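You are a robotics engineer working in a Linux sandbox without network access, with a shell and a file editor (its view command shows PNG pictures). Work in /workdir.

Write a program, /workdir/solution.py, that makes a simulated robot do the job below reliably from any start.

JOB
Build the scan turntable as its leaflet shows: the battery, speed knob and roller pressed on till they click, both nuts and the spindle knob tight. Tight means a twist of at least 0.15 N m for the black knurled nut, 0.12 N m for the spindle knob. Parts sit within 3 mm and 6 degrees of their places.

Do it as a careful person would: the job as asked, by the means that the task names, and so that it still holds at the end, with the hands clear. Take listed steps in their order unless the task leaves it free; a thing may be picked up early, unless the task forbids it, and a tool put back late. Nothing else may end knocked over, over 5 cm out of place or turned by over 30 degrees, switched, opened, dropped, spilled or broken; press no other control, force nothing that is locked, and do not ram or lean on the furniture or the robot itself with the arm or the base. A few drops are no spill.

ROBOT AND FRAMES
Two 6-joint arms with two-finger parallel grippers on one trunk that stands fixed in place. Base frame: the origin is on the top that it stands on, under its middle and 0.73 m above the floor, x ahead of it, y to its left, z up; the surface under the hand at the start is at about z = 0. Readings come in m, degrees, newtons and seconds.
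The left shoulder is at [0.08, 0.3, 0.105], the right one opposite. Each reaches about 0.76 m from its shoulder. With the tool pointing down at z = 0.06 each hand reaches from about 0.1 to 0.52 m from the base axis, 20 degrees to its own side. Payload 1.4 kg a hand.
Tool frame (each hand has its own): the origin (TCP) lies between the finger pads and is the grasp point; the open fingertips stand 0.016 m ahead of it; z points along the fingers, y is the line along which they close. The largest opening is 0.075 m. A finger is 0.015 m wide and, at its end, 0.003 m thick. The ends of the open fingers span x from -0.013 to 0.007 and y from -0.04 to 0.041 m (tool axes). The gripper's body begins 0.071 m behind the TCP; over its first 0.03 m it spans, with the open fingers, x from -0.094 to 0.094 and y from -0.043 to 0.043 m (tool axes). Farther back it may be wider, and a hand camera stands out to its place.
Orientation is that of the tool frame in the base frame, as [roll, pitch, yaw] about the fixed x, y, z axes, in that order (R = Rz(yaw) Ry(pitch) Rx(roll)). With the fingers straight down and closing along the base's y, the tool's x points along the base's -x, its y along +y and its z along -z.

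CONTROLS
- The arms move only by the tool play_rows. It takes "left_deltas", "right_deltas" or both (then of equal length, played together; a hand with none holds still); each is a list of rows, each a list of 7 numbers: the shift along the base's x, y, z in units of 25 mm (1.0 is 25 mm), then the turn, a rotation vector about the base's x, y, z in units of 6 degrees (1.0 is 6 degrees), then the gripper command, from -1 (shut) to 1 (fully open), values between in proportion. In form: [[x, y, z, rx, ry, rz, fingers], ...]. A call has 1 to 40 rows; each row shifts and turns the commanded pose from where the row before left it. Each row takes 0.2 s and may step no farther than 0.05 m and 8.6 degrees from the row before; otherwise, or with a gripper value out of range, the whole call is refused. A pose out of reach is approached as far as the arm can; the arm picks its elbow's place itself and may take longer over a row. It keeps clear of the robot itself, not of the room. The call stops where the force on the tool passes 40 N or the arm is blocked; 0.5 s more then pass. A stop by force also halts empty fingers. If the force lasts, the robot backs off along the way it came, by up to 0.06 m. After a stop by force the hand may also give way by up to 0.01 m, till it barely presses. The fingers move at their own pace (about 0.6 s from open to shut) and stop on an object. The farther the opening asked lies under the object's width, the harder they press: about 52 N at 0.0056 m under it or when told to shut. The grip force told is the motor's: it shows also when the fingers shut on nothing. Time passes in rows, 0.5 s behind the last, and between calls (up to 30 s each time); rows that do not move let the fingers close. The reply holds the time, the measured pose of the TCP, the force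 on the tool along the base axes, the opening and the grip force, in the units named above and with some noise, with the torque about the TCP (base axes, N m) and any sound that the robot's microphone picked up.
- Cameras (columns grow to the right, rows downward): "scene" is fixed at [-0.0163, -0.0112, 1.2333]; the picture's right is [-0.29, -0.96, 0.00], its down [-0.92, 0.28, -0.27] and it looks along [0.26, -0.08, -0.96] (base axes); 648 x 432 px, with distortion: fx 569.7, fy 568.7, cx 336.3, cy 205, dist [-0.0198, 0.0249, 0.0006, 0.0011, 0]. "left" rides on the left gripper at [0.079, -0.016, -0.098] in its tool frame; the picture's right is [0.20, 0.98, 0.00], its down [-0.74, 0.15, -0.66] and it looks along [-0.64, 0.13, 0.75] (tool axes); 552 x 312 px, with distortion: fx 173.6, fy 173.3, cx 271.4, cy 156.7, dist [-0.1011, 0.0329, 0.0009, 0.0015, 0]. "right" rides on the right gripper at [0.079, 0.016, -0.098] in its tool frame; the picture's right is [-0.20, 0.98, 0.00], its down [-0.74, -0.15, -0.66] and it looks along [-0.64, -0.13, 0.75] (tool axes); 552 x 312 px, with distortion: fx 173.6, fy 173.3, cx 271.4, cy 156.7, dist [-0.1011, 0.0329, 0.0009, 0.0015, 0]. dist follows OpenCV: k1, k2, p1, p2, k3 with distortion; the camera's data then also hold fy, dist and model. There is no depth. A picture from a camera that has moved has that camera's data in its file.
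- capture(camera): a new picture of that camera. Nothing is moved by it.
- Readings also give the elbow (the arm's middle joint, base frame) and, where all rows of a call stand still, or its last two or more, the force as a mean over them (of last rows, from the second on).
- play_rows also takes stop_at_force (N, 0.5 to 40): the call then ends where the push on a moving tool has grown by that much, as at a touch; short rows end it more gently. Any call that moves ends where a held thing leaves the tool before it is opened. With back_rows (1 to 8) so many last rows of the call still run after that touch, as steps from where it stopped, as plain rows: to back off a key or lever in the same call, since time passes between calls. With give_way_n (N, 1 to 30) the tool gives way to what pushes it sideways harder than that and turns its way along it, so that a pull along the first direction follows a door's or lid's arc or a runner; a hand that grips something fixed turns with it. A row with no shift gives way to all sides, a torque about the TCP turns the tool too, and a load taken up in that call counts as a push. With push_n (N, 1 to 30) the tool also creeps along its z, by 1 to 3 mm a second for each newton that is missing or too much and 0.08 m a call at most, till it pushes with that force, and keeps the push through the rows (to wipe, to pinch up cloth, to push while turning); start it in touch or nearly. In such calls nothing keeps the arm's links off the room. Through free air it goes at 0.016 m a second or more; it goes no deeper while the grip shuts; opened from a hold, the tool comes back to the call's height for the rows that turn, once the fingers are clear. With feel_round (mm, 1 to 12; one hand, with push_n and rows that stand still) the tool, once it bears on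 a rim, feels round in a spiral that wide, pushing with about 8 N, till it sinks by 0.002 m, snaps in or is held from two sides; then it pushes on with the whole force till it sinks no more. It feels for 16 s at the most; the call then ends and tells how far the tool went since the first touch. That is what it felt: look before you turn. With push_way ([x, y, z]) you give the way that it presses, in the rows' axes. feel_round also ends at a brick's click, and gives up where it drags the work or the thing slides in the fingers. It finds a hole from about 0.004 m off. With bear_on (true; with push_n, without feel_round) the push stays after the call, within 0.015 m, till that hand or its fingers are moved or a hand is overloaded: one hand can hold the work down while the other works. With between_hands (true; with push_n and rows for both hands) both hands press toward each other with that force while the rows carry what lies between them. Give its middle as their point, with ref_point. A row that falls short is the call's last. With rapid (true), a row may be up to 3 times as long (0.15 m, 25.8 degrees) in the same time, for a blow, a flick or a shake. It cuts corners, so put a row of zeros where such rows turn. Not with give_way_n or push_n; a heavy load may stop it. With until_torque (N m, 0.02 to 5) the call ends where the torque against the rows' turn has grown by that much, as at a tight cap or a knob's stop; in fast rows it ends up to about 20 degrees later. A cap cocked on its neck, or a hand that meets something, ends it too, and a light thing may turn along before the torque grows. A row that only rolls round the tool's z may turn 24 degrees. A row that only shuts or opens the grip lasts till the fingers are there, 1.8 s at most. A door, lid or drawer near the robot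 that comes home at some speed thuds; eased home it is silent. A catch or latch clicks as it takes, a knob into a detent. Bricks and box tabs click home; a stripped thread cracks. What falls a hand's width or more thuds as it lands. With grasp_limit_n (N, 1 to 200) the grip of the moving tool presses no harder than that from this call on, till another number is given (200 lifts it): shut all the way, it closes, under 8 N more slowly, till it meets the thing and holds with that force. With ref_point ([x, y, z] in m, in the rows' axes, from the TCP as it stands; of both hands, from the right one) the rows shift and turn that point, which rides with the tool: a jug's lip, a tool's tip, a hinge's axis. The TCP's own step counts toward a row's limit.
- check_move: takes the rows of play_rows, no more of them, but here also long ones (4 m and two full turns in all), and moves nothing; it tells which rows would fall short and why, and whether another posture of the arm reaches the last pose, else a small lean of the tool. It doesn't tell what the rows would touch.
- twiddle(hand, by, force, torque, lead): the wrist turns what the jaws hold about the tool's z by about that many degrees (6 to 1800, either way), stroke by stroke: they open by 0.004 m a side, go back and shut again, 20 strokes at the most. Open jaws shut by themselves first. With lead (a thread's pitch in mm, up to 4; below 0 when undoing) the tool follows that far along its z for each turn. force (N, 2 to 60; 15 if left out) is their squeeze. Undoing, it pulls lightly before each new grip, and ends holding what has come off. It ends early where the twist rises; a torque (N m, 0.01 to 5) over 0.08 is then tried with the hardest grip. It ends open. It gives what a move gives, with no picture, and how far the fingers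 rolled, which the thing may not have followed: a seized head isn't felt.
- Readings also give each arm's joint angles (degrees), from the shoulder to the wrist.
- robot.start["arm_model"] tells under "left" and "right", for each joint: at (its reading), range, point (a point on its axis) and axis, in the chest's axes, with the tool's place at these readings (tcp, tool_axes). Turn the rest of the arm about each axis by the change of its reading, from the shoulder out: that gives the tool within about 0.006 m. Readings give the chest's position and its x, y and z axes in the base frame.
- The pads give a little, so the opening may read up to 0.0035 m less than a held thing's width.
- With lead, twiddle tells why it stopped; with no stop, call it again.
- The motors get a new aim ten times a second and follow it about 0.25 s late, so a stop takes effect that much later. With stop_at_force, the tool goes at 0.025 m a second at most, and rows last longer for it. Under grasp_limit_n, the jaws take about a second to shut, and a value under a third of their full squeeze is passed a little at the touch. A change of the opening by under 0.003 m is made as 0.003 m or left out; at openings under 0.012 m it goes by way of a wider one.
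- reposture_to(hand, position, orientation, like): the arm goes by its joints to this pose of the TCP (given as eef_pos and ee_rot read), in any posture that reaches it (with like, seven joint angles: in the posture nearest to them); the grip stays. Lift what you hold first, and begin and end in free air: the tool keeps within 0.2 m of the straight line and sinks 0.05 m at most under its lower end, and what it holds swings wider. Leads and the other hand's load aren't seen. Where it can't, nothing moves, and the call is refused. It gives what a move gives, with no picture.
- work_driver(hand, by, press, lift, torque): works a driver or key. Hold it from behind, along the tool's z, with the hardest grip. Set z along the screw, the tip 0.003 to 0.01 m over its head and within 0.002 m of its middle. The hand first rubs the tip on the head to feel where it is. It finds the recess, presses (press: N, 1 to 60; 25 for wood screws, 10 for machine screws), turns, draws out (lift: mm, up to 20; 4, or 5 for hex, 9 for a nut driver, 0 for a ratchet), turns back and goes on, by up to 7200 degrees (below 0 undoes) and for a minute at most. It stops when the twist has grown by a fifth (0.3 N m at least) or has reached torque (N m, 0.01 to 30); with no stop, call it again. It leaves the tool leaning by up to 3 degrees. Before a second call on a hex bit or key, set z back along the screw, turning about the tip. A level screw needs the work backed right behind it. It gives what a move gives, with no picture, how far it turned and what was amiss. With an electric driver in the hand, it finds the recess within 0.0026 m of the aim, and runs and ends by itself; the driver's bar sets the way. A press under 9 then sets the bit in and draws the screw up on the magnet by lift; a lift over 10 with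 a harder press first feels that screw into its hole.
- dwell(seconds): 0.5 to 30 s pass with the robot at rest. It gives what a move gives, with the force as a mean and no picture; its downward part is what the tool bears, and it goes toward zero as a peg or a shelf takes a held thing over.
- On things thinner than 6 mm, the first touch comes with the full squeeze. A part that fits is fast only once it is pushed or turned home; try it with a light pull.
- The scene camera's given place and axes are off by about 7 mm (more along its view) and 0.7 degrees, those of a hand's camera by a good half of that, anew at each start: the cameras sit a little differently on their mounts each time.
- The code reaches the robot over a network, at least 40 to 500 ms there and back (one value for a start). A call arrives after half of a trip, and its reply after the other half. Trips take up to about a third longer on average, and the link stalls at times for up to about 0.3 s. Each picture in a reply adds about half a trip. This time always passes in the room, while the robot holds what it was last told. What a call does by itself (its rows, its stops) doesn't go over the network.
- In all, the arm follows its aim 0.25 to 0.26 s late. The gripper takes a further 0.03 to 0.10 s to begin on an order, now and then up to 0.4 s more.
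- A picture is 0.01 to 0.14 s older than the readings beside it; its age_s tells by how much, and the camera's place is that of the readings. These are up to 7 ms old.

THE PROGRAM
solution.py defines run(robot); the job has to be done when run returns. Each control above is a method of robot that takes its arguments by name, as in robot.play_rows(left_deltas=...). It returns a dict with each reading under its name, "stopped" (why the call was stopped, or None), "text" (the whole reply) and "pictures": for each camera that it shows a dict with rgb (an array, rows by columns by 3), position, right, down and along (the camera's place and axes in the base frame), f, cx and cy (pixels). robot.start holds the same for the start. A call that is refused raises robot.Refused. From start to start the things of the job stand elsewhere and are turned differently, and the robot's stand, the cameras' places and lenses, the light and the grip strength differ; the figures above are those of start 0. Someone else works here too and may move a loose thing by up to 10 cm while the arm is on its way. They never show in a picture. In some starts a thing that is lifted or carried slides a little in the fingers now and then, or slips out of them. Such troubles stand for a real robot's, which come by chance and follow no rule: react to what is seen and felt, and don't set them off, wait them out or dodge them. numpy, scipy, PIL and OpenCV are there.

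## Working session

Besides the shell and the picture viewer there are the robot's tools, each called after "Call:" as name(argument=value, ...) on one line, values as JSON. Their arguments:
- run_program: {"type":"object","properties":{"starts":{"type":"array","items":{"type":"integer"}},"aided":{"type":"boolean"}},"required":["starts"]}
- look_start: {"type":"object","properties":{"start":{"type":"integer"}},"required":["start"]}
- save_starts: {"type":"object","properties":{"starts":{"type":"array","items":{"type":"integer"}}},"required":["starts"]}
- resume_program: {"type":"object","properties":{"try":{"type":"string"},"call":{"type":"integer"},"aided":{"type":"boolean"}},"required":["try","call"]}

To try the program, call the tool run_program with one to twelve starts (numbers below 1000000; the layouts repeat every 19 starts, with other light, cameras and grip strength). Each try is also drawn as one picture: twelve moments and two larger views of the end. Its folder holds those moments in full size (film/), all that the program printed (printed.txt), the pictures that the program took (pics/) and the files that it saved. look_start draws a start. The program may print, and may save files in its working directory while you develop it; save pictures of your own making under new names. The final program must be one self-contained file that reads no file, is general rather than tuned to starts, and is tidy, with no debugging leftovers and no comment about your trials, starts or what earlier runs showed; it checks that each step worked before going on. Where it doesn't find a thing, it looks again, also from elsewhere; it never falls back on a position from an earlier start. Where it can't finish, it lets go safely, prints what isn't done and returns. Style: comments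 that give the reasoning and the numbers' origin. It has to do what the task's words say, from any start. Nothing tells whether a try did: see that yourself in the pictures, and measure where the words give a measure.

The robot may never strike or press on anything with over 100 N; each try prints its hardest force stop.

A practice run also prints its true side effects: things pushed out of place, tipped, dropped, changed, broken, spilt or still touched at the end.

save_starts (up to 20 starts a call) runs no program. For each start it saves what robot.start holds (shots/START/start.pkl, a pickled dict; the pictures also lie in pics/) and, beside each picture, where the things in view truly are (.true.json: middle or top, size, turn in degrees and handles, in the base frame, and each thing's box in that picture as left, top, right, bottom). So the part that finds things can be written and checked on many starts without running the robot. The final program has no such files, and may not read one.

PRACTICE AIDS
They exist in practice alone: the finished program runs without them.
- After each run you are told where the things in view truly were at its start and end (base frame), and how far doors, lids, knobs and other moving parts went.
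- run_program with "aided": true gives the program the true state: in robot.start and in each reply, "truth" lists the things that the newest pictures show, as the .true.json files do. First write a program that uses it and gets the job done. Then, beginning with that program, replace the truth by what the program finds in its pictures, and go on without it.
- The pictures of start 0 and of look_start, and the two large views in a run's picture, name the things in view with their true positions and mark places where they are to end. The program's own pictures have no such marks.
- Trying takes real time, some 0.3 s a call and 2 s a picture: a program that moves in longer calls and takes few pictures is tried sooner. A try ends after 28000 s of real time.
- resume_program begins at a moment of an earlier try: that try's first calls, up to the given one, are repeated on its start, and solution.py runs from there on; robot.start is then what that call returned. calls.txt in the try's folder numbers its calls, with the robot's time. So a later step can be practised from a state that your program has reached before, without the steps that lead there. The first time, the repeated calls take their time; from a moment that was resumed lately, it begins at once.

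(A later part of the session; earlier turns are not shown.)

```bash
cd /workdir/dev; cat src/c_kit.py; cat src/e_scan.py
```

```text
# ---------------------------------------------------------------------------
# The kit.  Sizes were measured by fitting these shapes to close pictures from all sides.
# ---------------------------------------------------------------------------

def thirds(radius, middle=0.0):
    return [(middle + radius * np.cos(a), radius * np.sin(a)) for a in np.radians([0, 120, 240])]


# Places on the base plate, whose x runs from the battery's end to the turntable's (mm).
FRAME, PINS, MOTOR_RING, AXLE, SPINDLE = (-88.6, 38), (-88.8, -34.5), (-29.6, 0), (1.2, 0), (52, 0)
STUDS = [(-29.6, -43.1), (-29.6, 43.1)]
POST_RINGS = thirds(48.2, SPINDLE[0])
PLATE = 13.5


def stepped_pin(at, *steps):
    """A pin on the plate, from the radius and the top of each of its steps."""
    lows = [PLATE] + [top for _, top in steps]
    return [Cylinder(radius, low, top, 'metal', at=at) for (radius, top), low in zip(steps, lows)]


BASE = Shape(
    [Box((250, 140), 2.7, PLATE, 'dark', sign=1), Cylinder(17.3, PLATE, 25.2, 'metal', at=MOTOR_RING, sign=-1)]
    + [Cylinder(2.2, PLATE, 21, 'yellow', at=(PINS[0] + x, PINS[1]), sign=-1) for x in (-14, 14)]
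    + [Cylinder(13.3, PLATE, 25.1, 'metal', at=at, sign=-1) for at in POST_RINGS]
    + [solid for at in STUDS for solid in stepped_pin(at, (6.4, 58), (2.7, 76.8))]
    + stepped_pin(AXLE, (6.7, 43.4), (3.9, 61.3)) + stepped_pin(SPINDLE, (9.1, 43.6), (5, 87.6), (2.4, 97.2)),
    rings=[(*MOTOR_RING, 14.1, 25.2, 1)] + [(*at, 9.3, 25.1, 1) for at in POST_RINGS],
    frames=[(*FRAME, 61.2, 39.5, 18.7, -1), (*FRAME, 53.4, 31.9, 18.7, 1)], pitch=3)


class Kind(Shape):
    """A kind of part.  It is gripped `level` above its foot, across one of its `widths` (along
    its y and, if there are two, along its x), or anyhow if the grip is `round`.  Turned by
    `period` degrees it is the same.  Some have much the same outline upside down (`flip`), and only a bore,
    a print or a ball on the `marked` end (-1 for the foot, 1 for the top) tells the difference."""

    def __init__(self, name, solids, level, widths, round=True, period=15, marked=0, **marks):
        super().__init__(solids, **marks)
        self.marked, self.ends = marked, {-1: self.pieces[0][:, 2].min(), 1: self.pieces[0][:, 2].max()}
        self.flip = pose(sum(self.ends.values()) * UP, about(1, np.pi))
        self.name, self.level, self.period = name, level * MM, period
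        self.grips = {yaw: widths[0] * MM for yaw in range(0, 360, 15)} if round else {
            yaw + half: width * MM for yaw, width in zip((0, 90), widths) for half in (0, 180) if width}
        # The turns in which it is looked for; a long thing takes finer ones.
        self.upright = standing(0, 0, np.arange(0, period, 15 if self.radius > 0.04 else 30) * DEG)
        # The lines about which it may tip over, and the postures in which it stays; a flat part doesn't stay on edge.
        self.sides = range(0, period, 30 if round else 90)
        lying = [min((self.resting(yaw, lean) for lean in range(84, 97)),
                     key=lambda rest: carry(rest, self.middle[None])[0, 2]) for yaw in self.sides]
        self.rests = [np.eye(4)] + lying * bool(self.height > 0.6 * np.ptp(self.hull[:, :2], axis=0).min())
        # The leans from which it safely falls back on its foot.
        topples = np.arctan2(np.ptp(self.pieces[0][:, :2], axis=0).min(), self.height) / DEG
        self.tips = [lean for lean in range(-30, 31, 15) if abs(lean) <= max(0, topples - 18)]

    def resting(self, yaw, lean):
        """The part on the table, tipped by `lean` about the line along which grips of this yaw close."""
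        rotation = about(1, lean * DEG) @ about(2, -yaw * DEG)
        return pose(-(rotation @ self.middle) * [1, 1, 0] - (self.hull @ rotation[2]).min() * UP, rotation)


CONTROLLER = Kind('speed controller', [Box((45.7, 35.6), 0.6, 17.5, 'blue'), Cylinder(5.7, 17.5, 20.4, 'metal'),
                                       Cylinder(2.8, 20.4, 30.3, 'metal')], 12.5, (36, 46), round=False, period=180)
BATTERY = Kind('battery', [Box((51.4, 29.4), 0.8, 19, 'green')], 15.5, (30, 52), round=False, period=180, marked=1,
               patches=[Box((42, 15), 19, 19, 'print')])
MOTOR = Kind('motor', [Cylinder(13.1, 0, 12.1, 'mirror'), Cylinder(13.2, 12.1, 23.3, 'copper'),
                       Cylinder(13.2, 23.3, 26.5, 'metal'), Cylinder(1.9, 26.5, 37.9, 'metal')], 24, (26,))
SPEED_KNOB = Kind('speed knob', [Cylinder(9.8, 0.5, 14.5, 'white')], 9, (20,), marked=-1)
ROLLER = Kind('roller', [Cylinder(7.9, 0.4, 11.8, 'orange')], 9, (16,), marked=-1)
IDLER = Kind('idler', [Cylinder(22.2, 0.8, 11.8, 'black')], 9, (44,),
             rings=[(0, 0, 17.3, 11.8, -1), (0, 0, 5, 11.8, 1)], patches=[Cylinder(17.3, 11.8, 11.8, 'yellow')])
DRUM = Kind('drum', [Cylinder(28.2, 1, 12.1, 'white'), Cylinder(16.1, 12.1, 22.1, 'white')], 20.5, (32,),
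            rings=[(0, 0, 5.6, 22.1, 1)])
POST = Kind('ball post', [Cylinder(8.85, 0.3, 44.1, 'dark'), Ball(5.45, 46.9, 'chrome')], 33, (18,), marked=1)
BRIDGE = Kind('bridge', [Box((25.8, 110.3), 0, 10.1, 'red')], 8.5, (0, 26), round=False, period=180,
              rings=[(0, y, 4.1, 10.1, 1) for _, y in STUDS])
NUT = Kind('nut', [Cylinder(7, 0, 4, 'black'), Cylinder(10.9, 4, 15.8, 'black')], 12, (22,),
           rings=[(0, 0, 3.1, 15.8, 1)])
BOSSES = thirds(48)
PLATTER = Kind('platter', [Cylinder(64, 0.5, 6, 'grey'), Cylinder(15, 6, 22, 'grey')]
               + [Cylinder(7.8, 6, 15.3, 'grey', at=at) for at in BOSSES], 17.5, (30,), period=120,
               rings=[(0, 0, 5.6, 22, 1)] + [(*at, 4.3, 15.3, 1) for at in BOSSES])
SPINDLE_KNOB = Kind('spindle knob', [Cylinder(16.7, 0.5, 14, 'mirror'), Cylinder(16.5, 14, 15, 'metal')], 9, (33,),
                    marked=-1)
PEG = Kind('marker peg', [Cylinder(3.8, 0.2, 9, 'blue'), Cylinder(6.25, 9, 31, 'blue'), Ball(7.75, 36.1, 'white')],
           27, (15,))


class Step:
    """A part and its place, `at` (mm) on the base or on the part that is its `host`.  Heights are
    of the part's foot above the table: it meets nothing above `top`, is reckoned at `rim` when it
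    bears on the pin or the hole's mouth, goes in from up to `play` off, and ends at `seat`.  Some
    go in by only a short `lead` before they have to be pressed or screwed."""

    def __init__(self, kind, at, top, rim, seat, play, finish=None, host=None, lead=0):
        self.kind, self.at, self.finish, self.host = kind, np.array(at) * MM, finish, host
        self.top, self.rim, self.seat, self.play, self.lead = np.array([top, rim, seat, play, lead]) * MM


# The leaflet's steps, in its order.
STEPS = [Step(CONTROLLER, PINS, 22, 21.2, 14, 0.9),
         Step(BATTERY, FRAME, 20.5, 18.6, 14, 1.3, 'click', lead=3),
         Step(MOTOR, MOTOR_RING, 26.5, 25.2, 14, 1.5),
         Step(SPEED_KNOB, (0, 0), 45, 44, 35, 0.9, 'click', CONTROLLER),
         Step(ROLLER, (0, 0), 53.5, 53.0, 44, 0.9, 'click', MOTOR),
         Step(IDLER, AXLE, 61.5, 60.4, 44, 1.1),
         Step(DRUM, SPINDLE, 97, 87, 44, 1.3),
         *[Step(POST, at, 26.5, 25.1, 14, 1.2) for at in POST_RINGS],
         Step(BRIDGE, MOTOR_RING, 77, 75.8, 58, 1.5),
         *[Step(NUT, at, 77, 76.3, 68, 1.5, 'screw', lead=2.8) for at in STUDS],
         Step(PLATTER, SPINDLE, 97, 87, 66, 1.3),
         Step(SPINDLE_KNOB, SPINDLE, 97, 96.7, 89.5, 1.5, 'screw', lead=2),
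         *[Step(PEG, at, 82.5, 81.2, 72, 1.0, host=PLATTER) for at in BOSSES]]
KINDS = list(dict.fromkeys(step.kind for step in STEPS))


# ---------------------------------------------------------------------------
# Finding things: each kind is drawn into the picture, to see where it explains the colours.
# ---------------------------------------------------------------------------

# A tone is log brightness, log red over green, and log blue over green, all counted from the
# mat's, so that exposure and colour cast drop out.  These are the measured tones of upper faces.
TONES = {'white': (0.5, 0.31, 0.1), 'chrome': (0.2, 0.3, 0.1), 'metal': (0.05, 0.28, 0.11), 'grey': (-0.25, 0.28, 0.17),
         'dark': (-0.6, 0.24, 0.12), 'black': (-0.75, 0.23, 0.13), 'hole': (-1, 0.25, 0.12),
         'blue': (-0.22, -0.05, 0.62), 'green': (-0.25, -0.38, -0.28), 'print': (0.15, 0.08, -0.05),
         'yellow': (-0.05, 0.5, -1.1), 'orange': (-0.15, 0.98, -0.41), 'copper': (-0.1, 0.75, -0.25),
         'red': (-0.38, 1.41, 0.23), 'wood': (0.05, 0.57, -0.25), 'mirror': (0.28, 0.14, 0.07)}
SHADE = np.array([-0.4, -0.1, -0.05])  # What a side face differs by.
ROUGHLY = spread(3 * MM, 3 * DEG)
TONE_WEIGHTS = np.float32([1, 2.5, 2.5])  # Brightness varies 2.5 times as much as hue does.


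def grown(mask, pixels):
    return cv2.dilate(mask.astype(np.uint8), cv2.getStructuringElement(cv2.MORPH_ELLIPSE, (2 * pixels + 1,) * 2)) > 0


def astray(place):
    """Whether a part at this place does not stand on the mat, as it does at first."""
    return lean_of(place) > 6 * DEG or place[2, 3] > 5 * MM


def underneath(kind, place):
    """The point under the middle of a part at this place, at the height at which it rests."""
    return np.r_[carry(place, kind.middle[None])[0, :2], max(0.0, carry(place, kind.hull)[:, 2].min())]


class Sighting(Thing):
    """`gain` is how much of the picture's difference from bare mat the thing explains;
    `quality`, up to 1, how fully it does so, and how clear of other things it stands.  `worth`
    is how far it is believed, and `doubt` the covariance of its pose."""
    upside_down = False  # Then `pose` is that of an upright part with the same outline.

    def __init__(self, shape, place, gain=0.0, quality=0.5):
        super().__init__(shape, place)
        self.gain, self.quality, self.worth, self.doubt = gain, quality, quality, ROUGHLY

    @property
    def fallen(self):
        return self.upside_down or astray(self.pose)


class Scan:
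    """The tones of a view, but for the pixels that the `known` convex pieces cover."""
    BORDER = 4

    def __init__(self, view, known=()):
        self.view = view = copy.copy(view)
        view.blind = view.blind.copy()
        for piece in known:
            view.blank(piece, 1)
        tones = np.log(view.rgb + 12) @ np.float32([[1 / 3, 1, 0], [1 / 3, -1, -1], [1 / 3, 0, 1]])
        green = (tones[..., 1] < -0.15) & (np.abs(tones[..., 2] + 0.13) < 0.15)
        self.tones = tones - np.median(tones[green], 0) if green.any() else tones
        # Shadows only darken the mat; glare brightens it and washes out its colour.
        light, red, blue = cv2.split(cv2.GaussianBlur(self.tones, (0, 0), 0.8))
        yellow = (blue < -0.5) & (np.abs(red - 0.3) < 0.35) & (light > -0.38)
        self.open = np.float32((view.blind == 0) & ~self.yellow_line(yellow))
        self.mat = self.open * ((np.abs(blue) < 0.11) & (red > -0.17) & (light > -0.7)
                                & (red < np.interp(light, [-0.7, 0, 0.4], [0.06, 0.11, 0.23])))
        pure = self.open * ~grown(self.mat == 0, 1)
        self.backdrop = (cv2.GaussianBlur(self.tones * pure[..., None], (0, 0), 6)
                         / (cv2.GaussianBlur(pure, (0, 0), 6)[..., None] + 0.01))
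        self.excess = (self.tones - self.backdrop) * TONE_WEIGHTS * self.open[..., None]

    def yellow_line(self, yellow):
        """The pixels of the line on the mat.  The idler's hub is yellow too, but only 35 mm wide."""
        labels = ndimage.label(yellow)[0]
        corners = [[[across.start, down.start], [across.stop, down.stop]]
                   for down, across in ndimage.find_objects(labels)]
        long = [label for label, ends in enumerate(corners, 1) if length(np.subtract(*self.view.on_plane(ends))) > 0.08]
        return grown(np.isin(labels, long), 2)

    def draw(self, shape, place):
        """A patch with the thing's tones times their cover, the cover, and the patch's corner."""
        faces = []
        for solid, piece in zip(shape.solids, Thing(shape, place).pieces):
            # Of a ball, or of a solid that does not stand level, most of what shows faces up.
            level, tone = abs(place[2, 2]) > 0.9 and not isinstance(solid, Ball), np.array(TONES[solid.colour])
            top = [(piece[piece[:, 2] > piece[:, 2].max() - MM], tone)]
            faces.append([(piece, tone + SHADE * level)] + top * int(level))
        faces = sum(sorted(faces, key=lambda solid: -length(solid[0][0].mean(0) - self.view.eye)), [])
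        faces += [(carry(place, points), TONES[colour]) for points, colour in shape.patches if place[2, 2] > 0.9]
        pixels = self.view.project(np.vstack([points for points, _ in faces]))
        low = np.floor(pixels.min(0)).astype(int) - self.BORDER
        size = np.minimum(np.ceil(pixels.max(0)).astype(int) + self.BORDER + 1 - low, self.view.size)
        fine = 3 if size.max() < 50 else 1
        patch = np.zeros((*size[::-1] * fine, 4), np.float32)
        outlines = np.split(((pixels - low + 0.5) * fine).astype(np.int32),
                            np.cumsum([len(points) for points, _ in faces]))
        for outline, (_, tone) in zip(outlines, faces):
            cv2.fillConvexPoly(patch, cv2.convexHull(outline), (*tone, 1))
        patch = cv2.GaussianBlur(cv2.resize(patch, size, interpolation=cv2.INTER_AREA), (0, 0), 0.7)
        return patch[..., :3], patch[..., 3], low

    @staticmethod
    def window(image, low, high):
        """Part of an image; it is zero beyond the image's edges."""
        return cv2.warpAffine(image, np.float32([[1, 0, -low[0]], [0, 1, -low[1]]]), high - low,
                              flags=cv2.INTER_NEAREST)

    def is_bare(self, thing, share=0.65):
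        """Whether the picture shows the mat where this thing would be."""
        _, cover, low = self.draw(thing.shape, thing.pose)
        return (self.window(self.mat, low, low + cover.shape[::-1]) * cover).sum() > share * cover.sum()

    def lacks(self, thing):
        """Whether a thing is gone.  Glare may give it the mat's tone, but leaves its edges."""
        return self.is_bare(thing) and Fit(self.view, thing.shape, thing.pose, spread(1.5 * MM, 1 * DEG)).match < 0.5

    def match(self, shape, place, reach, count=1):
        """The best sightings of a thing within `reach` pixels of this place."""
        tones, cover, low = self.draw(shape, place)
        high = low + cover.shape[::-1]
        excess, visible, mat = (self.window(image, low - reach, high + reach)
                                for image in (self.excess, self.open, self.mat))
        expected = (tones - cover[..., None] * self.window(self.backdrop, low, high).mean((0, 1))) * TONE_WEIGHTS
        power, body = (expected * expected).sum(2), cover > 0.1
        rim = grown(body, 3) & ~grown(body, 1)
        total = lambda image, kernel: cv2.matchTemplate(image, kernel.astype(np.float32), cv2.TM_CCORR)
        gain = 2 * total(excess, expected) - total(visible, power)
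        quality = (gain / np.maximum(total((excess * excess).sum(2), body), 0.6 * power.sum() + 1e-3)
                   * np.minimum(1, total(mat, rim) / np.maximum(0.85 * total(visible, rim), 0.5 * rim.sum() + 1)))
        score = np.maximum(gain, 0) * quality
        rows, columns = np.nonzero(score == cv2.dilate(score, np.ones((7, 7))))
        best = np.argsort(-quality[rows, columns])[:count]
        middle = carry(place, shape.middle[None])
        moved = self.view.on_plane(self.view.project(middle) + np.c_[columns[best], rows[best]] - reach, middle[0, 2])
        return [Sighting(shape, shifted(place, shift), gain[at], quality[at])
                for shift, at in zip(moved - middle, zip(rows[best], columns[best]))]

    def search(self, shape, postures, wanted, tile=64, least=0.45):
        """Sightings of a shape in any of these postures, wherever `wanted` holds for its middle.
        Within a tile of the picture a thing looks much the same, wherever it is."""
        found = []
        for corner in itertools.product(*(range(0, size, tile) for size in self.view.size)):
            corners = corner + tile * np.array([[0.5, 0.5], [0, 0], [0, 1], [1, 0], [1, 1]])
            spots = self.view.on_plane(corners, carry(postures[0], shape.middle[None])[0, 2])
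            if wanted(spots).any() and self.window(self.open - self.mat, *corners[1::3].astype(int)).sum() > 8:
                for posture in postures:
                    for seen in self.match(shape, shifted(posture, spots[0] * [1, 1, 0]), tile // 2 + 2, 3):
                        if seen.quality > least - 0.2 and wanted(seen.pose[:3, 3]):
                            found += self.match(shape, seen.pose, 3)
        return [seen for seen in found if seen.quality > least]

    def evidence(self, colours, solids):
        """For each pixel, from -1 to 1, how much better one of these colours explains it than the mat does,
        with these solids (convex pieces and their colours) on it.  A face may be lit or in the shade."""
        expected = np.array([self.backdrop] * 2)
        for piece, colour in sorted(solids, key=lambda solid: solid[0][:, 2].max()):
            outline = cv2.convexHull(self.view.project(piece).round().astype(np.int32))
            for image, look in zip(expected, (colour, colour.replace('metal', 'dark'))):  # Metal mirrors the plate.
                cv2.fillConvexPoly(image, outline, TONES[look])
        misfit = lambda tones: length(np.maximum(np.abs(self.tones - tones - SHADE / 2) - np.abs(SHADE) / 2, 0)
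                                      * TONE_WEIGHTS)
        behind, own = (1 - self.mat) * misfit(expected).min(0), np.min([misfit(TONES[colour]) for colour in colours], 0)
        return cv2.GaussianBlur(np.float32(self.open * (behind - own) / np.maximum(behind + own, 0.3)), (0, 0), 0.7)

    def news(self, earlier):
        """For each pixel, how plainly something has turned up there since an earlier scan by the same camera."""
        change = cv2.GaussianBlur((self.tones - earlier.tones) * TONE_WEIGHTS, (0, 0), 1)
        return np.float32(length(change) * (self.open - self.mat) * earlier.open)

    def strangers(self, things):
        """Blocks over the patches that are neither mat, nor the yellow line, nor one of these things.
        Larger patches than the platter's are floor or wall."""
        strange = (self.open > self.mat) & (self.tones[..., 2] > -0.4)
        labels = ndimage.label(ndimage.binary_opening(strange, np.ones((3, 3))))[0]
        for thing in things:
            pixels = np.clip(self.view.project(np.vstack(thing.pieces)), 0, self.view.size - 1).astype(int)
            labels[np.isin(labels, labels[pixels[:, 1], pixels[:, 0]])] = 0
        patches = [np.argwhere(labels == label)[:, ::-1] for label in np.unique(labels)[1:]]
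        return [self.view.on_plane(pixels, 10 * MM) + 15 * MM * UP for pixels in patches if 20 < len(pixels) < 4000]


def overlap(a, b):
    """Whether two things on the table would take up the same room."""
    ends = [np.vstack(thing.pieces)[:, :2].astype(np.float32) / MM for thing in (a, b)]
    return cv2.intersectConvexConvex(*map(cv2.convexHull, ends))[0] > 20


def likeliest(sightings):
    """The best sightings that can all be true at once."""
    kept = []
    for seen in sorted(sightings, key=lambda seen: -seen.gain * seen.quality):
        if not any(overlap(seen, other) for other in kept):
            kept.append(seen)
    return kept


def skin(kind, count=240):
    """For each solid of a part: evenly strewn points on its outside, their normals, and its colours."""
    hulls = [ConvexHull(piece) for piece in kind.pieces]
    for solid, hull in zip(kind.solids, hulls):
        corners = hull.points[hull.simplices]
        areas = length(np.cross(corners[:, 1] - corners[:, 0], corners[:, 2] - corners[:, 0]))
        faces = np.searchsorted(np.cumsum(areas), np.arange(0, areas.sum(), 2 * sum(h.area for h in hulls) / count))
        points = (RANDOM.dirichlet([1, 1, 1], len(faces))[..., None] * corners[faces]).sum(1)
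        normals = hull.equations[faces, :3]
        outside = ~np.any([other.hides(points, 1 * MM * normals + 1e-9) for other in kind.solids], 0)
        prints = [colour for _, colour in kind.patches if colour != 'hole']
        yield points[outside], normals[outside], [solid.colour] + prints


def is_reversed(kind, place, scans):
    """Whether these scans show a part's mark on the other end than it has in this pose.  Over the middle of
    a plain end the log brightness varies by under 0.03, over a marked one by over 0.07."""
    middle = 0.45 * np.ptp(kind.hull, axis=0) / 2 * (np.argwhere(np.ones((9, 9, 1))) / 4 - [1, 1, 0])
    votes = 0.0
    for scan, (end, height) in itertools.product(scans, kind.ends.items()):
        points = carry(place, middle + height * UP)
        pixels, facing = scan.view.project(points), end * unit(scan.view.eye - points[0]) @ place[:3, 2]
        if facing > 0.25 and scan.view.shows(pixels).all():
            note('end', end=end, facing=facing, std=sample(scan.tones[..., 0], pixels).std())  # DEV
            markedness = np.clip(sample(scan.tones[..., 0], pixels).std() - 0.05, -0.03, 0.03)
            votes += end * kind.marked * facing ** 2 * markedness
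    return votes < 0


def find_stray(kind, scans, solids, others, near):
    """A part that lies anyhow within some 2 cm of a point on the table or the build, from pictures of it
    from several sides.  Random poses are bred toward those that cover most of its colours in all of them
    and stay out of the known solids, and then also toward those whose edges fit."""
    parts, terrain = list(skin(kind)), Terrain([piece for piece, _ in solids])
    outside = np.vstack([points for points, _, _ in parts])
    maps = [(scan.view, points, normals, scan.evidence(colours, solids))
            for points, normals, colours in parts if 'mirror' not in colours for scan in scans]

    def cover(places):
        total = 0
        for view, points, normals, image in maps:
            facing = np.maximum(unit(carry(inverse(places), view.eye[None])) @ normals.T, 0)[:, 0]
            total += (facing * sample(image, view.project(carry(places, points)))).sum(1)
        sunk = terrain.distance(carry(places, outside[::3]) + 3 * MM * UP) == 0
        return 4 * total / len(outside) / len(scans) - sunk.mean(1)  # A body's mean outline is a quarter of its skin.

    def breed(posture, sway):
        places = posture[None]
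        width = np.array([0.012, 0.012, (0.012 + near[2] / 3) * sway, 15 * DEG * sway, 15 * DEG * sway, 20 * DEG])
        for count, blur in (400, 0), (100, 0), (60, 0), (100, 2), (100, 1.5), (60, 1.2), (60, 1):
            steps = width * RANDOM.normal(size=(count, 6))
            places = np.vstack([places, nudged(RANDOM.choice(places, count) @ pose(kind.middle), steps)
                                @ pose(-kind.middle)])
            worth = cover(places)
            if blur:
                worth += 1.5 * np.mean([edge_scores(scan.view, kind, places[0], places, others, blur)
                                        for scan in scans], 0)
            places, width = places[np.argsort(-worth)[:4]], np.minimum(width, [8 * MM] * 3 + [30 * DEG] * 3) * 0.72
        return worth.max() - 0.1 * sway - (lean_of(places[0]) > 135 * DEG), places[0], sway

    # Each family starts with another posture and heading.  Most parts rest level, on the mat or on the plate.
    heights = {0, PLATE * MM, near[2]} if terrain.distance(near) < 0.03 else {0}
    postures = [(raised(rest, height), 0.1) for rest in kind.rests for height in heights]
    postures += [(raised(kind.resting(yaw, lean), near[2] / 2 + 5 * MM), 1) for yaw in kind.sides
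                 for lean in (20, 60, 110)]
    families = [breed(standing(*near[:2], heading * DEG) @ posture, sway) for posture, sway in postures
                for heading in range(0, 360, 45)]
    options = []
    for worth, place, sway in sorted(families, key=lambda family: -family[0])[:4]:
        doubt = spread(1.5 * MM, np.array([4 * sway, 4 * sway, 4]) * DEG, arm=-place[:3, :3] @ kind.middle)
        matches = []
        for scan in scans:
            fit = Fit(scan.view, kind, place, doubt, others)
            place, doubt, matches = fit.pose, fit.doubt + spread(0.7 * MM, 0.5 * DEG), matches + [fit.match]
        options.append((worth + np.mean(matches), Sighting(kind, place, cover(place[None])[0], np.mean(matches))))
        options[-1][1].doubt = doubt
    part = max(options, key=lambda option: option[0])[1]
    if is_reversed(kind, part.pose, scans):
        part.upside_down = lean_of(part.pose) < 45 * DEG
        part.pose = part.pose if part.upside_down else part.pose @ kind.flip
    return part
```

```bash
cd /workdir; cat dev/src/h_table.py; cat dev/src/i_plan.py
```

```text
# ---------------------------------------------------------------------------
# What is known of the table.
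# ---------------------------------------------------------------------------

MAST = Shape([Cylinder(radius, 0, top, 'dark') for radius, top in ((54, 15), (40, 70), (26, 150))], pitch=9)
LEAFLET = Shape([Box((306, 433), 0, 3, 'white', sign=-1)], pitch=6)
LEANING = pose(0 * UP, about(1, -59 * DEG)) @ pose([0.153, 0, 0])  # A leaflet, from the middle of its foot.
SMALL_PARTS = [kind for kind in KINDS if kind.radius < 0.017]  # From above they look much alike.
SURE = 1.0  # A sighting is worth more than this once a hand's camera has made out its edges.


def find_base(scan, shape):
    """The pose of the base (of this shape, with what is fitted to it), if the view shows it.  Only its
    rings and pins tell one end from the other: 0.76 or more of the edges match, against under 0.5."""
    ahead = lambda p: (p[..., 0] > 0.1) & (p[..., 0] < 0.65) & (np.abs(p[..., 1]) < 0.55)
    doubt = spread([4 * MM, 4 * MM, 8 * MM], [0.7 * DEG, 0.7 * DEG, 4 * DEG])
    fits = [search_fit(scan.view, shape, seen.pose @ standing(0, 0, half), doubt) for half in (0, np.pi)
            for seen in likeliest(scan.search(BASE, standing(0, 0, np.arange(0, 180, 10) * DEG), ahead, 128, 0.25))[:3]]
    best = max(fits, key=lambda fit: fit.match, default=None)
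    note('find_base', fits=[(f.match, f.pose) for f in fits])  # DEV
    return levelled(best.pose) if best and best.match > 0.55 else None


def find_leaflets(view, base):
    """The room that the leaflets and their stands take, in strips: ours behind the base, the neighbour's beside it."""
    strips, guess = [], standing(base[0, 3] + 0.14, base[1, 3])
    for doubt in spread([0.03, 0.05, MM], [0.1 * DEG, DEG, 2 * DEG]), spread([4 * MM, 0.04, MM], [0.1 * DEG, DEG, DEG]):
        fit = max((search_fit(view, LEAFLET, guess @ LEANING, doubt) for _ in range(3)), key=lambda f: f.match)
        # One that is not made out is given more room.
        place, spare = (fit.pose, 6) if fit.match > 0.5 else (guess @ LEANING, 30)
        strips += [carry(place, block((x, x + 10), (-216 - spare, 216 + spare), (-3, spare)))
                   for x in range(-153, 153, 10)]
        guess = place @ inverse(LEANING) @ pose([0, 0.67, 0])
    return [np.vstack([strip, strip * [1, 1, 0]]) for strip in strips]


def find_rack(scan, base):
    """The wooden rack's outline, as a flat piece; it is 15 mm thick."""
    wooden = length((scan.tones - TONES['wood']) * TONE_WEIGHTS) < 0.55
    rows, columns = np.nonzero(ndimage.binary_opening(wooden, iterations=2))
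    points = scan.view.on_plane(np.c_[columns, rows], 15 * MM) if len(rows) else np.zeros((0, 3))
    points = points[(np.abs(points[:, 0] - 0.35) < 0.3) & (np.abs(points[:, 1] - base[1, 3]) < 0.45)]
    if len(points) < 100:
        return []
    points = points[length(points - np.median(points, 0)) < 0.11]
    corners = cv2.boxPoints(cv2.minAreaRect(points[:, :2].astype(np.float32)))
    return [np.array([[*corner, z] for corner in corners for z in (0, 15 * MM)])]


def platter_fit(view, shape, guess, others):
    """A Fit of the platter (of this shape, with its pegs) in whatever turn it has.  Only its small bosses tell that."""
    doubt = spread([0.5 * MM, 0.5 * MM, 0.2 * MM], np.array([0.1, 0.1, 3]) * DEG)
    turns = np.arange(-PLATTER.period / 2, PLATTER.period / 2, 3) * DEG
    return max((Fit(view, shape, place, doubt, others) for place in guess @ standing(0, 0, turns)),
               key=lambda fit: fit.match)


class Table:
    """The base's pose, what is fitted to it (in its frame), the loose things, and what stands fixed."""

    def __init__(self, arms):
        self.arms, self.base = arms, None
        self.fitted, self.loose = [Thing(BASE, np.eye(4))], []
        self.fixtures, self.rack, self.clutter = MAST.pieces, [], []
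        self.overview = None  # The scan of the scene camera's last picture.
        self.mistakes = []    # Sightings that a closer look did not bear out.

    @property
    def build(self):
        return Thing(Assembly(self.fitted), self.base)

    def chart(self, view):
        """Finds the fixtures in a picture of the scene camera.  The wall is where the mat ends."""
        self.fixtures = MAST.pieces + find_leaflets(view, self.base)
        scan = self.scan(view)
        wall = view.on_plane(np.argwhere(ndimage.binary_opening(scan.mat, iterations=4))[::20, ::-1])[:, 0].max()
        self.fixtures.append(block((max(wall, self.base[0, 3] + 0.25) / MM, 900), (-900, 900), (0, 600)))
        self.rack = find_rack(scan, self.base)

    def scan(self, view, with_build=False):
        """A scan in which the robot and the fixtures are left out, and mostly the build and the rack too."""
        robot = [piece for arm in self.arms for piece in arm.pieces(arm is not view.arm)]
        return Scan(view, self.fixtures + robot + ([] if with_build else self.build.pieces + self.rack))

    def terrain(self, arm, extra=(), without=None):
        """All that is in this arm's way, with the other arm as a column where it is parked, and the room into
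        which the mast leans back.  Beyond our share of the table the neighbour's things are not told apart."""
        if self.base is None:
            return Terrain(self.fixtures)
        y = 300 if arm.side == 'right' else -300
        others = [block((10, 110), (y - 50, y + 50), (0, 450)), block((-200, 10), (-35, 35), (0, 600)),
                  block((150, 700), (self.base[1, 3] / MM + 560, 900), (0, 90))]
        things = [piece for thing in [self.build] + self.loose if thing is not without for piece in thing.pieces]
        return Terrain(self.fixtures + self.rack + self.clutter + things + others + list(extra))

    def is_ours(self, points):
        return (points[..., 0] > 0.02) & (points[..., 0] < 0.72) & (np.abs(points[..., 1] - self.base[1, 3]) < 0.56)

    def needed(self, kind):
        return sum(step.kind is kind for step in STEPS) - sum(thing.shape is kind for thing in self.fitted)

    def foreign(self, place):
        """A malus for what lies well beyond the yellow line, 0.35 m left of the base, on the neighbour's side."""
        return 4 * np.clip(place[1, 3] - self.base[1, 3] - 0.38, 0, 0.1)

    def trusts(self, thing):
        """Some of the neighbour's small things pass for ours even from close by, with a worth of up to 1.46."""
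        return thing.worth > (1.55 if thing.shape in SMALL_PARTS and self.foreign(thing.pose) else 0.6)

    def parts(self, kind):
        """The loose things that are taken for the parts of this kind, the likeliest first."""
        alike = [thing for thing in self.loose if thing.shape is kind and thing.worth > 0.2]
        return sorted(alike, key=lambda thing: (not self.trusts(thing), -thing.worth))[:self.needed(kind)]

    def take_in(self, scan, wanted):
        """Where `wanted` holds, forgets the things that are gone and searches by colour for the kinds
        that are not yet accounted for.  Gives the new sightings."""
        self.loose = [thing for thing in self.loose if not (wanted(thing.pose[:3, 3]) and scan.lacks(thing))]
        kinds = [kind for kind in KINDS if self.needed(kind)
                 > sum(part.worth > SURE and self.trusts(part) for part in self.parts(kind))]
        new = []
        for seen in likeliest([seen for kind in kinds for seen in scan.search(kind, kind.upright, wanted)]):
            mistaken = sum(old.shape is seen.shape and overlap(old, seen) for old in self.mistakes)
            seen.worth = max(0.01, seen.quality - 0.3 * mistaken - self.foreign(seen.pose))
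            rivals = [thing for thing in self.loose if overlap(thing, seen)]
            # Edges alone may deceive: the idler's hub has those of the spindle knob.
            beats = all(min(thing.worth, thing.quality + 0.5) < seen.worth for thing in rivals)
            if beats and not overlap(seen, Thing(BASE, self.base)):
                self.loose = [thing for thing in self.loose if thing not in rivals] + [seen]
                new.append(seen)
        return new

    def take_stock(self, view):
        """Brings all that is loose up to date from a picture of the scene camera."""
        self.overview = self.scan(view)
        self.take_in(self.overview, self.is_ours)
        self.clutter = [piece for piece in self.overview.strangers(self.loose) if self.is_ours(piece.mean(0))]
        note('stock', cam=view.pose, loose=[(t.shape, t.pose, t.worth) for t in self.loose], clutter=[c.mean(0) for c in self.clutter])  # DEV

    def identify(self, whole, scan, thing):
        """Tells by its edges and colours in a hand's picture what a thing is, and just where.  The right kind has
        0.6 to 0.95 of its edges matched.  Those against the build or a leaflet count only if too few others show."""
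        others, options = self.around(thing), []
        plain = lambda view: len(view.edge_marks(thing.shape, thing.pose, others)[0]) > 0.5 * len(thing.edges(view.eye))
        if not (view := next(filter(plain, (scan.view, whole)), None)):
            return
        if astray(thing.pose):  # Its colours have been weighed already.
            fit = search_fit(view, thing.shape, thing.pose, thing.doubt + spread(1.5 * MM, 2 * DEG), others)
            note('ident2', kind=thing.shape, match=fit.match, pose=fit.pose, guess=thing.pose, cam=view.pose, tool=view.arm.tool, w=view.arm.opening)  # DEV
            return self.confirm(thing, thing.shape, fit, fit.match > 0.42)
        for kind in SMALL_PARTS if thing.shape in SMALL_PARTS else [thing.shape]:
            doubt = spread(np.array([5, 5, 0.8]) * MM, np.array([0.3, 0.3, 0.01 if kind.period == 15 else 9]) * DEG)
            guess = levelled(thing.pose)
            # Prints and shadows have edges too, so the place that the colours suggest is tried as well.
            fits = [search_fit(view, kind, guess, doubt, others)]
            fits += [Fit(view, kind, guess, doubt, others, start=seen.pose) for seen in scan.match(kind, guess, 12)]
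            if kind is PLATTER:
                fits = [platter_fit(view, kind, max(fits, key=lambda fit: fit.match).pose, others)]
            for fit in fits:
                # Small parts are told apart by colour; a large one's outline holds even where its colour is washed out.
                colour = max([-0.5 * (kind in SMALL_PARTS)] + [seen.quality for seen in scan.match(kind, fit.pose, 2)])
                options.append((fit.match + colour + 0.1 * (kind is thing.shape), colour, kind, fit))
        score, thing.quality, kind, fit = max(options, key=lambda option: option[0])
        note('ident', was=thing.shape, worth=thing.worth, kind=kind, score=score, match=fit.match, pose=fit.pose, guess=thing.pose, cam=view.pose, tool=view.arm.tool, w=view.arm.opening)  # DEV
        self.confirm(thing, kind, fit, min(fit.match, score - 0.15) > 0.58)

    def confirm(self, thing, kind, fit, holds):
        """Takes a thing to be of this kind and where this fit has it, or else to be a mistake."""
        if holds:
            thing.shape, thing.pose, thing.doubt = kind, fit.pose, fit.doubt
            thing.worth = SURE + min(fit.match, thing.quality + 0.6) - self.foreign(fit.pose)
            self.loose = [other for other in self.loose if other is thing or not overlap(other, thing)]
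            self.clutter = [piece for piece in self.clutter
                            if length(piece.mean(0) - fit.pose[:3, 3]) > kind.radius + 0.02]
        else:
            thing.worth = 0.0
            self.mistakes.append(copy.copy(thing))

    def examine(self, view, centre):
        """Brings the things around a point up to date from a hand's picture: colours propose, edges confirm."""
        scan = self.scan(view)
        wanted = lambda points: (length(points[..., :2] - centre[:2]) < 0.12) & self.is_ours(points)
        for thing in [thing for thing in self.loose if wanted(thing.pose[:3, 3])]:
            self.identify(view, scan, thing)
        for thing in self.take_in(scan, wanted):
            self.identify(view, scan, thing)

    def disbelieve(self, parts):
        """Forgets these sightings, so that the parts are searched for and looked at anew."""
        self.mistakes += parts
        self.loose = [thing for thing in self.loose if thing not in parts]

    def blind_spots(self):
        """Points of the table where the overview shows neither the mat nor a known thing, amid most others first."""
        view, terrain = self.overview.view, self.terrain(self.arms[0])
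        points = np.array([[x, self.base[1, 3] + y, 0] for x in np.arange(0.06, 0.64, 0.03)
                           for y in np.arange(-0.42, 0.43, 0.03)])
        mat = sample(grown(self.overview.mat, 4).astype(np.uint8), view.project(points))
        points = points[~(view.shows(view.project(points)) & (mat > 0))
                        & [terrain.is_bare(point, 0.02) for point in points]]
        return sorted(points, key=lambda point: -np.sum(length(points - point) < 0.08))

    def hiding_places(self, kind):
        """Where to look for a part till one is found: at all that has not been made out, and where the
        overview is blind.  Only then will one do that lies near the neighbour's things; else look all over."""
        unsure = [thing for thing in self.parts(kind) + self.loose if thing.worth < SURE]
        near = [thing.pose[:3, 3] for thing in unsure if not self.trusts(thing)]
        near += [piece.mean(0) for piece in self.clutter] + self.blind_spots()
        near += [piece.mean(0) for piece in self.rack] + [thing.pose[:3, 3] for thing in unsure]
        grid = [np.array([x, self.base[1, 3] + y, 0]) for x in (0.1, 0.26, 0.42, 0.57)
                for y in np.arange(-0.45, 0.5, 0.15)]
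        visited = []
        for places, will_do in (([place for place in near if not self.foreign(pose(place))], self.trusts),
                                (near + grid, lambda part: part.worth > 0.6)):
            for place in places:
                if any(map(will_do, self.parts(kind))):
                    return
                if all(length((place - other)[:2]) > 0.09 for other in visited):
                    visited.append(place)
                    yield place * [1, 1, 0]

    def solids(self, things):
        """The convex pieces of the build, the rack and these things, with their colours."""
        things = [Thing(thing.shape, self.base @ thing.pose) for thing in self.fitted] + things
        return [(piece, solid.colour) for thing in things for piece, solid in zip(thing.pieces, thing.shape.solids)] + [
            (piece, 'wood') for piece in self.rack]

    def leads(self, kind, signs, count):
        """Points on the table or the build where the scene camera shows most signs of a part, the plainest first."""
        view, build = self.overview.view, Terrain(self.build.pieces + self.rack)
        mat = ndimage.binary_opening(self.overview.mat, iterations=4)
        outline = cv2.convexHull(np.argwhere(mat)[:, ::-1].astype(np.int32))
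< truncated 51 characters > 2) * view.focus[0] / length(view.eye - self.base[:3, 3])
        signs = cv2.GaussianBlur(np.maximum(signs, 0) * cv2.fillConvexPoly(0 * signs, outline, 1), (0, 0), blur)
        pixels = np.argwhere((signs == cv2.dilate(signs, np.ones((15, 15)))) & (signs > 0.01))[:, ::-1]
        leads, heights = [], np.arange(0.1, -MM, -0.5 * MM)
        for pixel in sorted(pixels, key=lambda pixel: -signs[pixel[1], pixel[0]]):
            ray = np.linspace(view.on_plane(pixel, heights[0]), view.on_plane(pixel, heights[-1]), len(heights))
            leads.append(ray[np.argmax(build.distance(ray) == 0)])
        return [lead for lead in leads if self.is_ours(lead) and not self.foreign(pose(lead))][:count]

    def bare_spots(self, terrain, kind, near):
        """Spots between the robot and the leaflet where a part can stand well clear of all else, nearest first."""
        spots = [np.array([x, y, 0]) for x in np.arange(0.18, 0.47, 0.035) for y in np.arange(-0.42, 0.3, 0.035)]
        spots = [spot for spot in spots if spot[1] < self.base[1, 3] + 0.3
                 and terrain.is_bare(spot, kind.radius + 0.018)
                 and all(length((spot - arm.link.points[0])[:2]) > 0.17 for arm in self.arms)
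                 and self.overview.is_bare(Thing(kind, pose(spot)), 0.9)]
        return sorted(spots, key=lambda spot: length(spot - near))

    def around(self, part):
        """The things that may hide some of a part."""
        return [self.build] + [other for other in self.loose if other is not part
                               and length(other.pose[:3, 3] - part.pose[:3, 3]) < other.shape.radius + 0.1]

    def host(self, step):
        return next(thing for thing in self.fitted if thing.shape is (step.host or BASE))

    def place(self, step, turn=0.0):
        """Pose of the step's part in the base's frame, once it is fitted."""
        return levelled(self.host(step).pose @ standing(*step.at, turn), step.seat)

    def sight_base(self, view, step, part):
        """The base's pose as this view shows it, with `part` in front; brings the step's host up to date.
        This pose shares the calibration's errors with all else in the view, so they drop out."""
        build = self.build
        away = self.base[:3, 3] - view.eye
        fit = Fit(view, build.shape, self.base, spread(1.5 * MM, 0.4 * DEG, arm=away), [part])
        if fit.count < 100:  # So little of it tells nothing.
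            return self.base
        if fit.match < 0.6:  # The base may have been pushed.
            doubt = spread(1 * MM, 0.3 * DEG, arm=away) + spread([6 * MM, 6 * MM, 0], [0, 0, 3 * DEG])
            fit = max(fit, search_fit(view, build.shape, self.base, doubt, [part]), key=lambda f: f.match)
        note('base', cam=view.pose, tool=view.arm.tool, w=view.arm.opening, pose=fit.pose, match=fit.match, count=fit.count, fitted=[(t.shape, t.pose) for t in self.fitted], part=(part.shape, part.pose))  # DEV
        if fit.match < (0.35 if length(gap(fit.pose, self.base)[:3]) < 5 * MM else 0.65):
            raise Setback('the base is not where it was')
        self.base = levelled(fit.pose)
        if step.host:
            self.sight_host(view, step, part, fit.pose)
        return fit.pose

    def sight_host(self, view, step, part, base):
        """A host has some play in its seat; the platter turns at a touch, with the pegs that are on it."""
        host = self.host(step)
        riders = [thing for thing in self.fitted if thing.shape in (step.host, step.kind)]
        rig, guess = Assembly(Thing(t.shape, inverse(host.pose) @ t.pose) for t in riders), base @ host.pose
        others = [part] + [Thing(t.shape, base @ t.pose) for t in self.fitted if t not in riders]
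        doubt = spread([0.4 * MM, 0.4 * MM, 0.2 * MM], np.array([0.1, 0.1, 1]) * DEG)
        seen = platter_fit(view, rig, guess, others) if step.host is PLATTER else Fit(view, rig, guess, doubt, others)
        if seen.match > 0.45:
            change = levelled(inverse(base) @ seen.pose, host.pose[2, 3]) @ inverse(host.pose)
            for thing in riders:
                thing.pose = change @ thing.pose


# ---------------------------------------------------------------------------
# Choosing the arm and the grip.  A grip is a yaw and a tilt of the tool in the part's frame; the
# tilt is about the line along which the fingers close, and lets the arm reach farther.
# ---------------------------------------------------------------------------

YAWS = np.arange(0, 360, 15)
TILTS = np.array([-30, -20, -10, 0, 6, 12, 18, 24, 30, 36, 45, 54])
TIP_BALLS = 40   # So many of the hand's balls fill the fingers' ends.
SPARE = 18 * MM  # The fingers come down this much wider open than a part is.


def grip_pose(kind, yaw, tilt):
    rotation = about(2, yaw * DEG) @ about(1, -tilt * DEG) @ TOOL_DOWN
    return pose(kind.level * UP - rotation @ PINCH, rotation)


def headroom(kind, place):
    """The rise from a grip that brings the fingertips 12 mm above the part."""
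    return carry(place, kind.hull)[:, 2].max() - carry(place, kind.level * UP[None])[0, 2] + 17 * MM


def tool_costs(arm, terrain, tools, opening, rise, leeway=0.0):
    """How awkward each pose of the tool is; infinite where it, or the pose `rise` above it, won't do.
    A pose that was chosen before is given some `leeway`, for what a closer look has shifted."""
    low, high = arm.link.inverse(tools), arm.link.inverse(raised(tools, rise))
    room = np.minimum(arm.link.room(low), arm.link.room(high))
    slack = 1000 * leeway * DEG
    fine, costs = room > 3 * DEG - slack, np.full(room.shape, np.inf)
    if fine.any():
        clear = arm.clearances(terrain, low[fine], min(opening, WIDEST))
        tips, rest = clear[:, :TIP_BALLS].min(1), clear[:, TIP_BALLS:].min(1)
        lean, bend = np.pi - lean_of(tools[fine]), arm.bend(high[fine])
        # The elbow should be neither nearly straight nor near 140 degrees, where the arm meets itself.
        cost = (np.exp(-tips / (3 * MM)) + 3 * np.exp(-rest / (6 * MM)) + 2 * np.exp(-room[fine] / (8 * DEG))
                + ((lean - 10 * DEG) / (22 * DEG)) ** 2 + np.exp((low[fine][:, 2] - 138 * DEG) / (5 * DEG))
                + 0.5 * np.exp((STRAIGHT - bend) / (10 * DEG)))
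        costs[fine] = np.where((tips > -1 * MM - leeway) & (rest > 3 * MM - leeway) & (bend > 25 * DEG - 3 * slack),
                               cost, np.inf)
    return costs


def grip_costs(arm, terrain, kind, place, spare, rise=None):
    """Costs of all grips (by tilt and yaw) on a part at this place."""
    tools = place @ grip_pose(kind, *np.meshgrid(YAWS, TILTS))
    return tool_costs(arm, terrain, tools, max(kind.grips.values()) + spare, rise or headroom(kind, place))


def place_costs(arm, terrain, step, place):
    costs = grip_costs(arm, terrain, step.kind, place, 8 * MM, step.top - step.seat + 13 * MM)
    if step.finish == 'screw':
        # A thread takes few strokes only if the hand has room to turn both ways.
        fine = np.isfinite(costs)
        strokes = sum(np.logical_and.accumulate([np.roll(fine, way * i, 1) for i in range(1, 6)]).sum(0)
                      for way in (-1, 1))
        costs = np.where(strokes >= 3, costs + 8 / np.maximum(strokes, 1), np.inf)
    return costs


def carry_costs(kind, here, there):
    """Costs of taking a part between two places, by its turn on the way, the tilt and the grip's yaw."""
    allowed = np.where(np.isin(YAWS, list(kind.grips)), 0, np.inf)
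    return np.array([here + allowed + np.roll(there, -i, 1) for i in range(len(YAWS))])


class Move:
    """Taking a part by a grip and turning it by `turn`: to its place, or to a `spot` on the table
    from which a better grip or the other arm can take it there.  Then `target` is its pose at that spot."""

    def __init__(self, arm, part, spare, costs, spot=None):
        self.arm, self.part, self.spare, self.costs, self.spot = arm, part, spare, costs, spot
        self.choose()

    def choose(self):
        turn_index, *self.index = np.unravel_index(np.argmin(self.costs), self.costs.shape)
        tilt, yaw = TILTS[self.index[0]], YAWS[self.index[1]]
        self.cost, self.turn = self.costs.min(), YAWS[turn_index] * DEG
        self.grip, self.width = grip_pose(self.part.shape, yaw, tilt), self.part.shape.grips.get(yaw)
        self.target = None if self.spot is None else standing(*self.spot[:2], self.turn)

    def rule_out(self, other):
        """Drops the grip of another move, which the robot won't make, and doubts those near it."""
        if self.arm is other.arm and self.part is other.part:
            tilt, yaw = other.index
            apart = np.hypot((TILTS[:, None] - TILTS[tilt]) / 12, wrapped(YAWS - YAWS[yaw], 360) / 30)
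            self.costs = self.costs + np.where(apart > 0, 0.5 * np.exp(-apart ** 2), np.inf)


def plan_twist(table, arms, step, variety):
    """The arm and the grip with which to go on screwing down a part that has been let go."""
    costs = np.array([place_costs(arm, table.terrain(arm), step, table.base @ table.place(step)) for arm in arms])
    side, tilt, yaw = np.unravel_index(np.argmin(costs + variety * RANDOM.random(costs.shape)), costs.shape)
    return arms[side], grip_pose(step.kind, YAWS[yaw], TILTS[tilt])


def plan_move(table, arms, step, parts, variety, spare=SPARE):
    """The best next move with one of these parts, or None.  `variety` adds random costs, so that retries differ."""
    kind, place = step.kind, table.base @ table.place(step)
    noise = lambda: variety * RANDOM.random((len(TILTS), len(YAWS))) + variety * RANDOM.random()
    fallen = next((part for part in parts if part.fallen), None)
    # A fallen part comes first, as it may be in the way.  The large ones fit best straight from where they lean.
    if fallen and (kind.radius < 0.04 or lean_of(fallen.pose) > 30 * DEG):
        return plan_righting(table, arms, fallen, variety)
    terrains = {arm: table.terrain(arm, without=fallen) for arm in arms}
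    ends = {arm: place_costs(arm, terrains[arm], step, place) + noise() for arm in arms}
    picks = {(arm, part): grip_costs(arm, terrains[arm], kind, part.pose, spare) + noise() for arm in arms
             for part in parts}
    same = np.where(YAWS % kind.period == 0, 0, np.inf)[:, None, None]
    moves = [Move(arm, part, spare, carry_costs(kind, costs, ends[arm]) + same) for (arm, part), costs in picks.items()]
    detour = 2.5  # What setting a part down and taking it again costs by itself.
    if min(move.cost for move in moves) > 2 + detour:
        for spot in table.bare_spots(terrains[arms[0]], kind, place[:3, 3] * [0.7, 0.7, 0])[:40:2]:
            there = {arm: grip_costs(arm, terrains[arm], kind, pose(spot), SPARE) for arm in arms}
            onward = np.array([min((carry_costs(kind, np.roll(there[arm], -i, 1), ends[arm]) + same).min()
                                   for arm in arms) for i in range(len(YAWS))])[:, None, None]
            moves += [Move(arm, part, spare, carry_costs(kind, costs, there[arm]) + onward + detour, spot)
                      for (arm, part), costs in picks.items()]
    for margin in 10 * MM, 2 * MM:
        left = [copy.copy(move) for move in moves]
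        for _ in range(60):
            best = min(left, key=lambda move: move.cost)
            if not np.isfinite(best.cost):
                break
            if best.arm.admits(best.arm.link.inverse(best.part.pose @ best.grip), min(best.width + spare, WIDEST),
                               margin):
                return best
            for move in left:
                move.rule_out(best)
            for move in left:
                move.choose()
    if spare == SPARE:  # The part may stand close to something.
        return plan_move(table, arms, step, parts, variety, SPARE / 2)


Righting = collections.namedtuple('Righting', 'cost arm part grip width spare target')


def plan_righting(table, arms, part, variety):
    """The best move for a part that has fallen, or None.  It is gripped with the fingers closing level, and the hand
    pitches about that line till it stands; if no arm can, it is first laid down at a handier spot and heading."""
    kind, terrains = part.shape, {arm: table.terrain(arm, without=part) for arm in arms}
    yaws, tilts, widest = list(kind.grips), np.arange(-128, 129, 4), max(kind.grips.values())
    spots = table.bare_spots(table.terrain(arms[0]), kind, np.array([0.3, table.base[1, 3], 0]))
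    sites = np.array([standing(*spot[:2], YAWS * DEG) for spot in spots[:60:1 + len(spots) // 30]]).reshape(-1, 4, 4)
    if not spots:
        return None
    if kind.period == 15:  # A round part may be thought of as turned so that a grip is just level.
        part.pose = part.pose @ standing(0, 0, np.arctan2(part.pose[2, 1], part.pose[2, 0]))

    @functools.lru_cache(None)
    def landings(arm, yaw, tilt, lean):
        places = sites @ kind.resting(yaw, lean)
        costs = tool_costs(arm, terrains[arm], places @ grip_pose(kind, yaw, tilt), widest + SPARE, 25 * MM)
        return sorted(zip(costs + variety * RANDOM.random(len(costs)), places), key=lambda landing: landing[0])

    def moves(place, leans, count):
        tools = place @ grip_pose(kind, *np.meshgrid(yaws, tilts))
        for arm, spare in itertools.product(arms, (SPARE, SPARE / 2)):  # It may lie close to something.
            costs = tool_costs(arm, terrains[arm], tools, widest + spare, headroom(kind, place))
            costs += (tools[..., 2, 1] / 0.1) ** 2 + SPARE / spare + variety * RANDOM.random(costs.shape)
            for (tilt, row), lean in itertools.product(zip(tilts, costs), leans):
                yaw = yaws[np.argmin(row)]
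                if row.min() < 12 and abs(tilt - lean) < 65:
                    for cost, target in landings(arm, yaw, tilt, lean)[:count]:
                        yield Righting(row.min() + cost + (wrapped(lean, 90) / 25) ** 2, arm, part,
                                       grip_pose(kind, yaw, tilt), kind.grips[yaw], spare, target)

    def admitted(options):
        for move in sorted(options, key=lambda move: move.cost)[:40]:
            ends = move.arm.link.inverse(np.array([part.pose, move.target]) @ move.grip)
            if move.cost < 30 and all(move.arm.admits(joints, move.width + move.spare, 4 * MM) for joints in ends):
                return move

    best = None if part.upside_down else admitted(moves(part.pose, kind.tips, 2))
    if best is None or best.cost > 13:
        laid = [move for move in moves(part.pose, (-90, 90), len(sites)) if move.cost < 10 + 6 * part.upside_down]
        truly = kind.flip if part.upside_down else np.eye(4)
        onward = lambda move: min((later.cost for later in moves(move.target @ truly, kind.tips, 1)), default=np.inf)
        best = admitted([best] * bool(best) + [laid[i]._replace(cost=laid[i].cost + onward(laid[i]))
                                               for i in RANDOM.permutation(len(laid))[:80]])
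    return best
```

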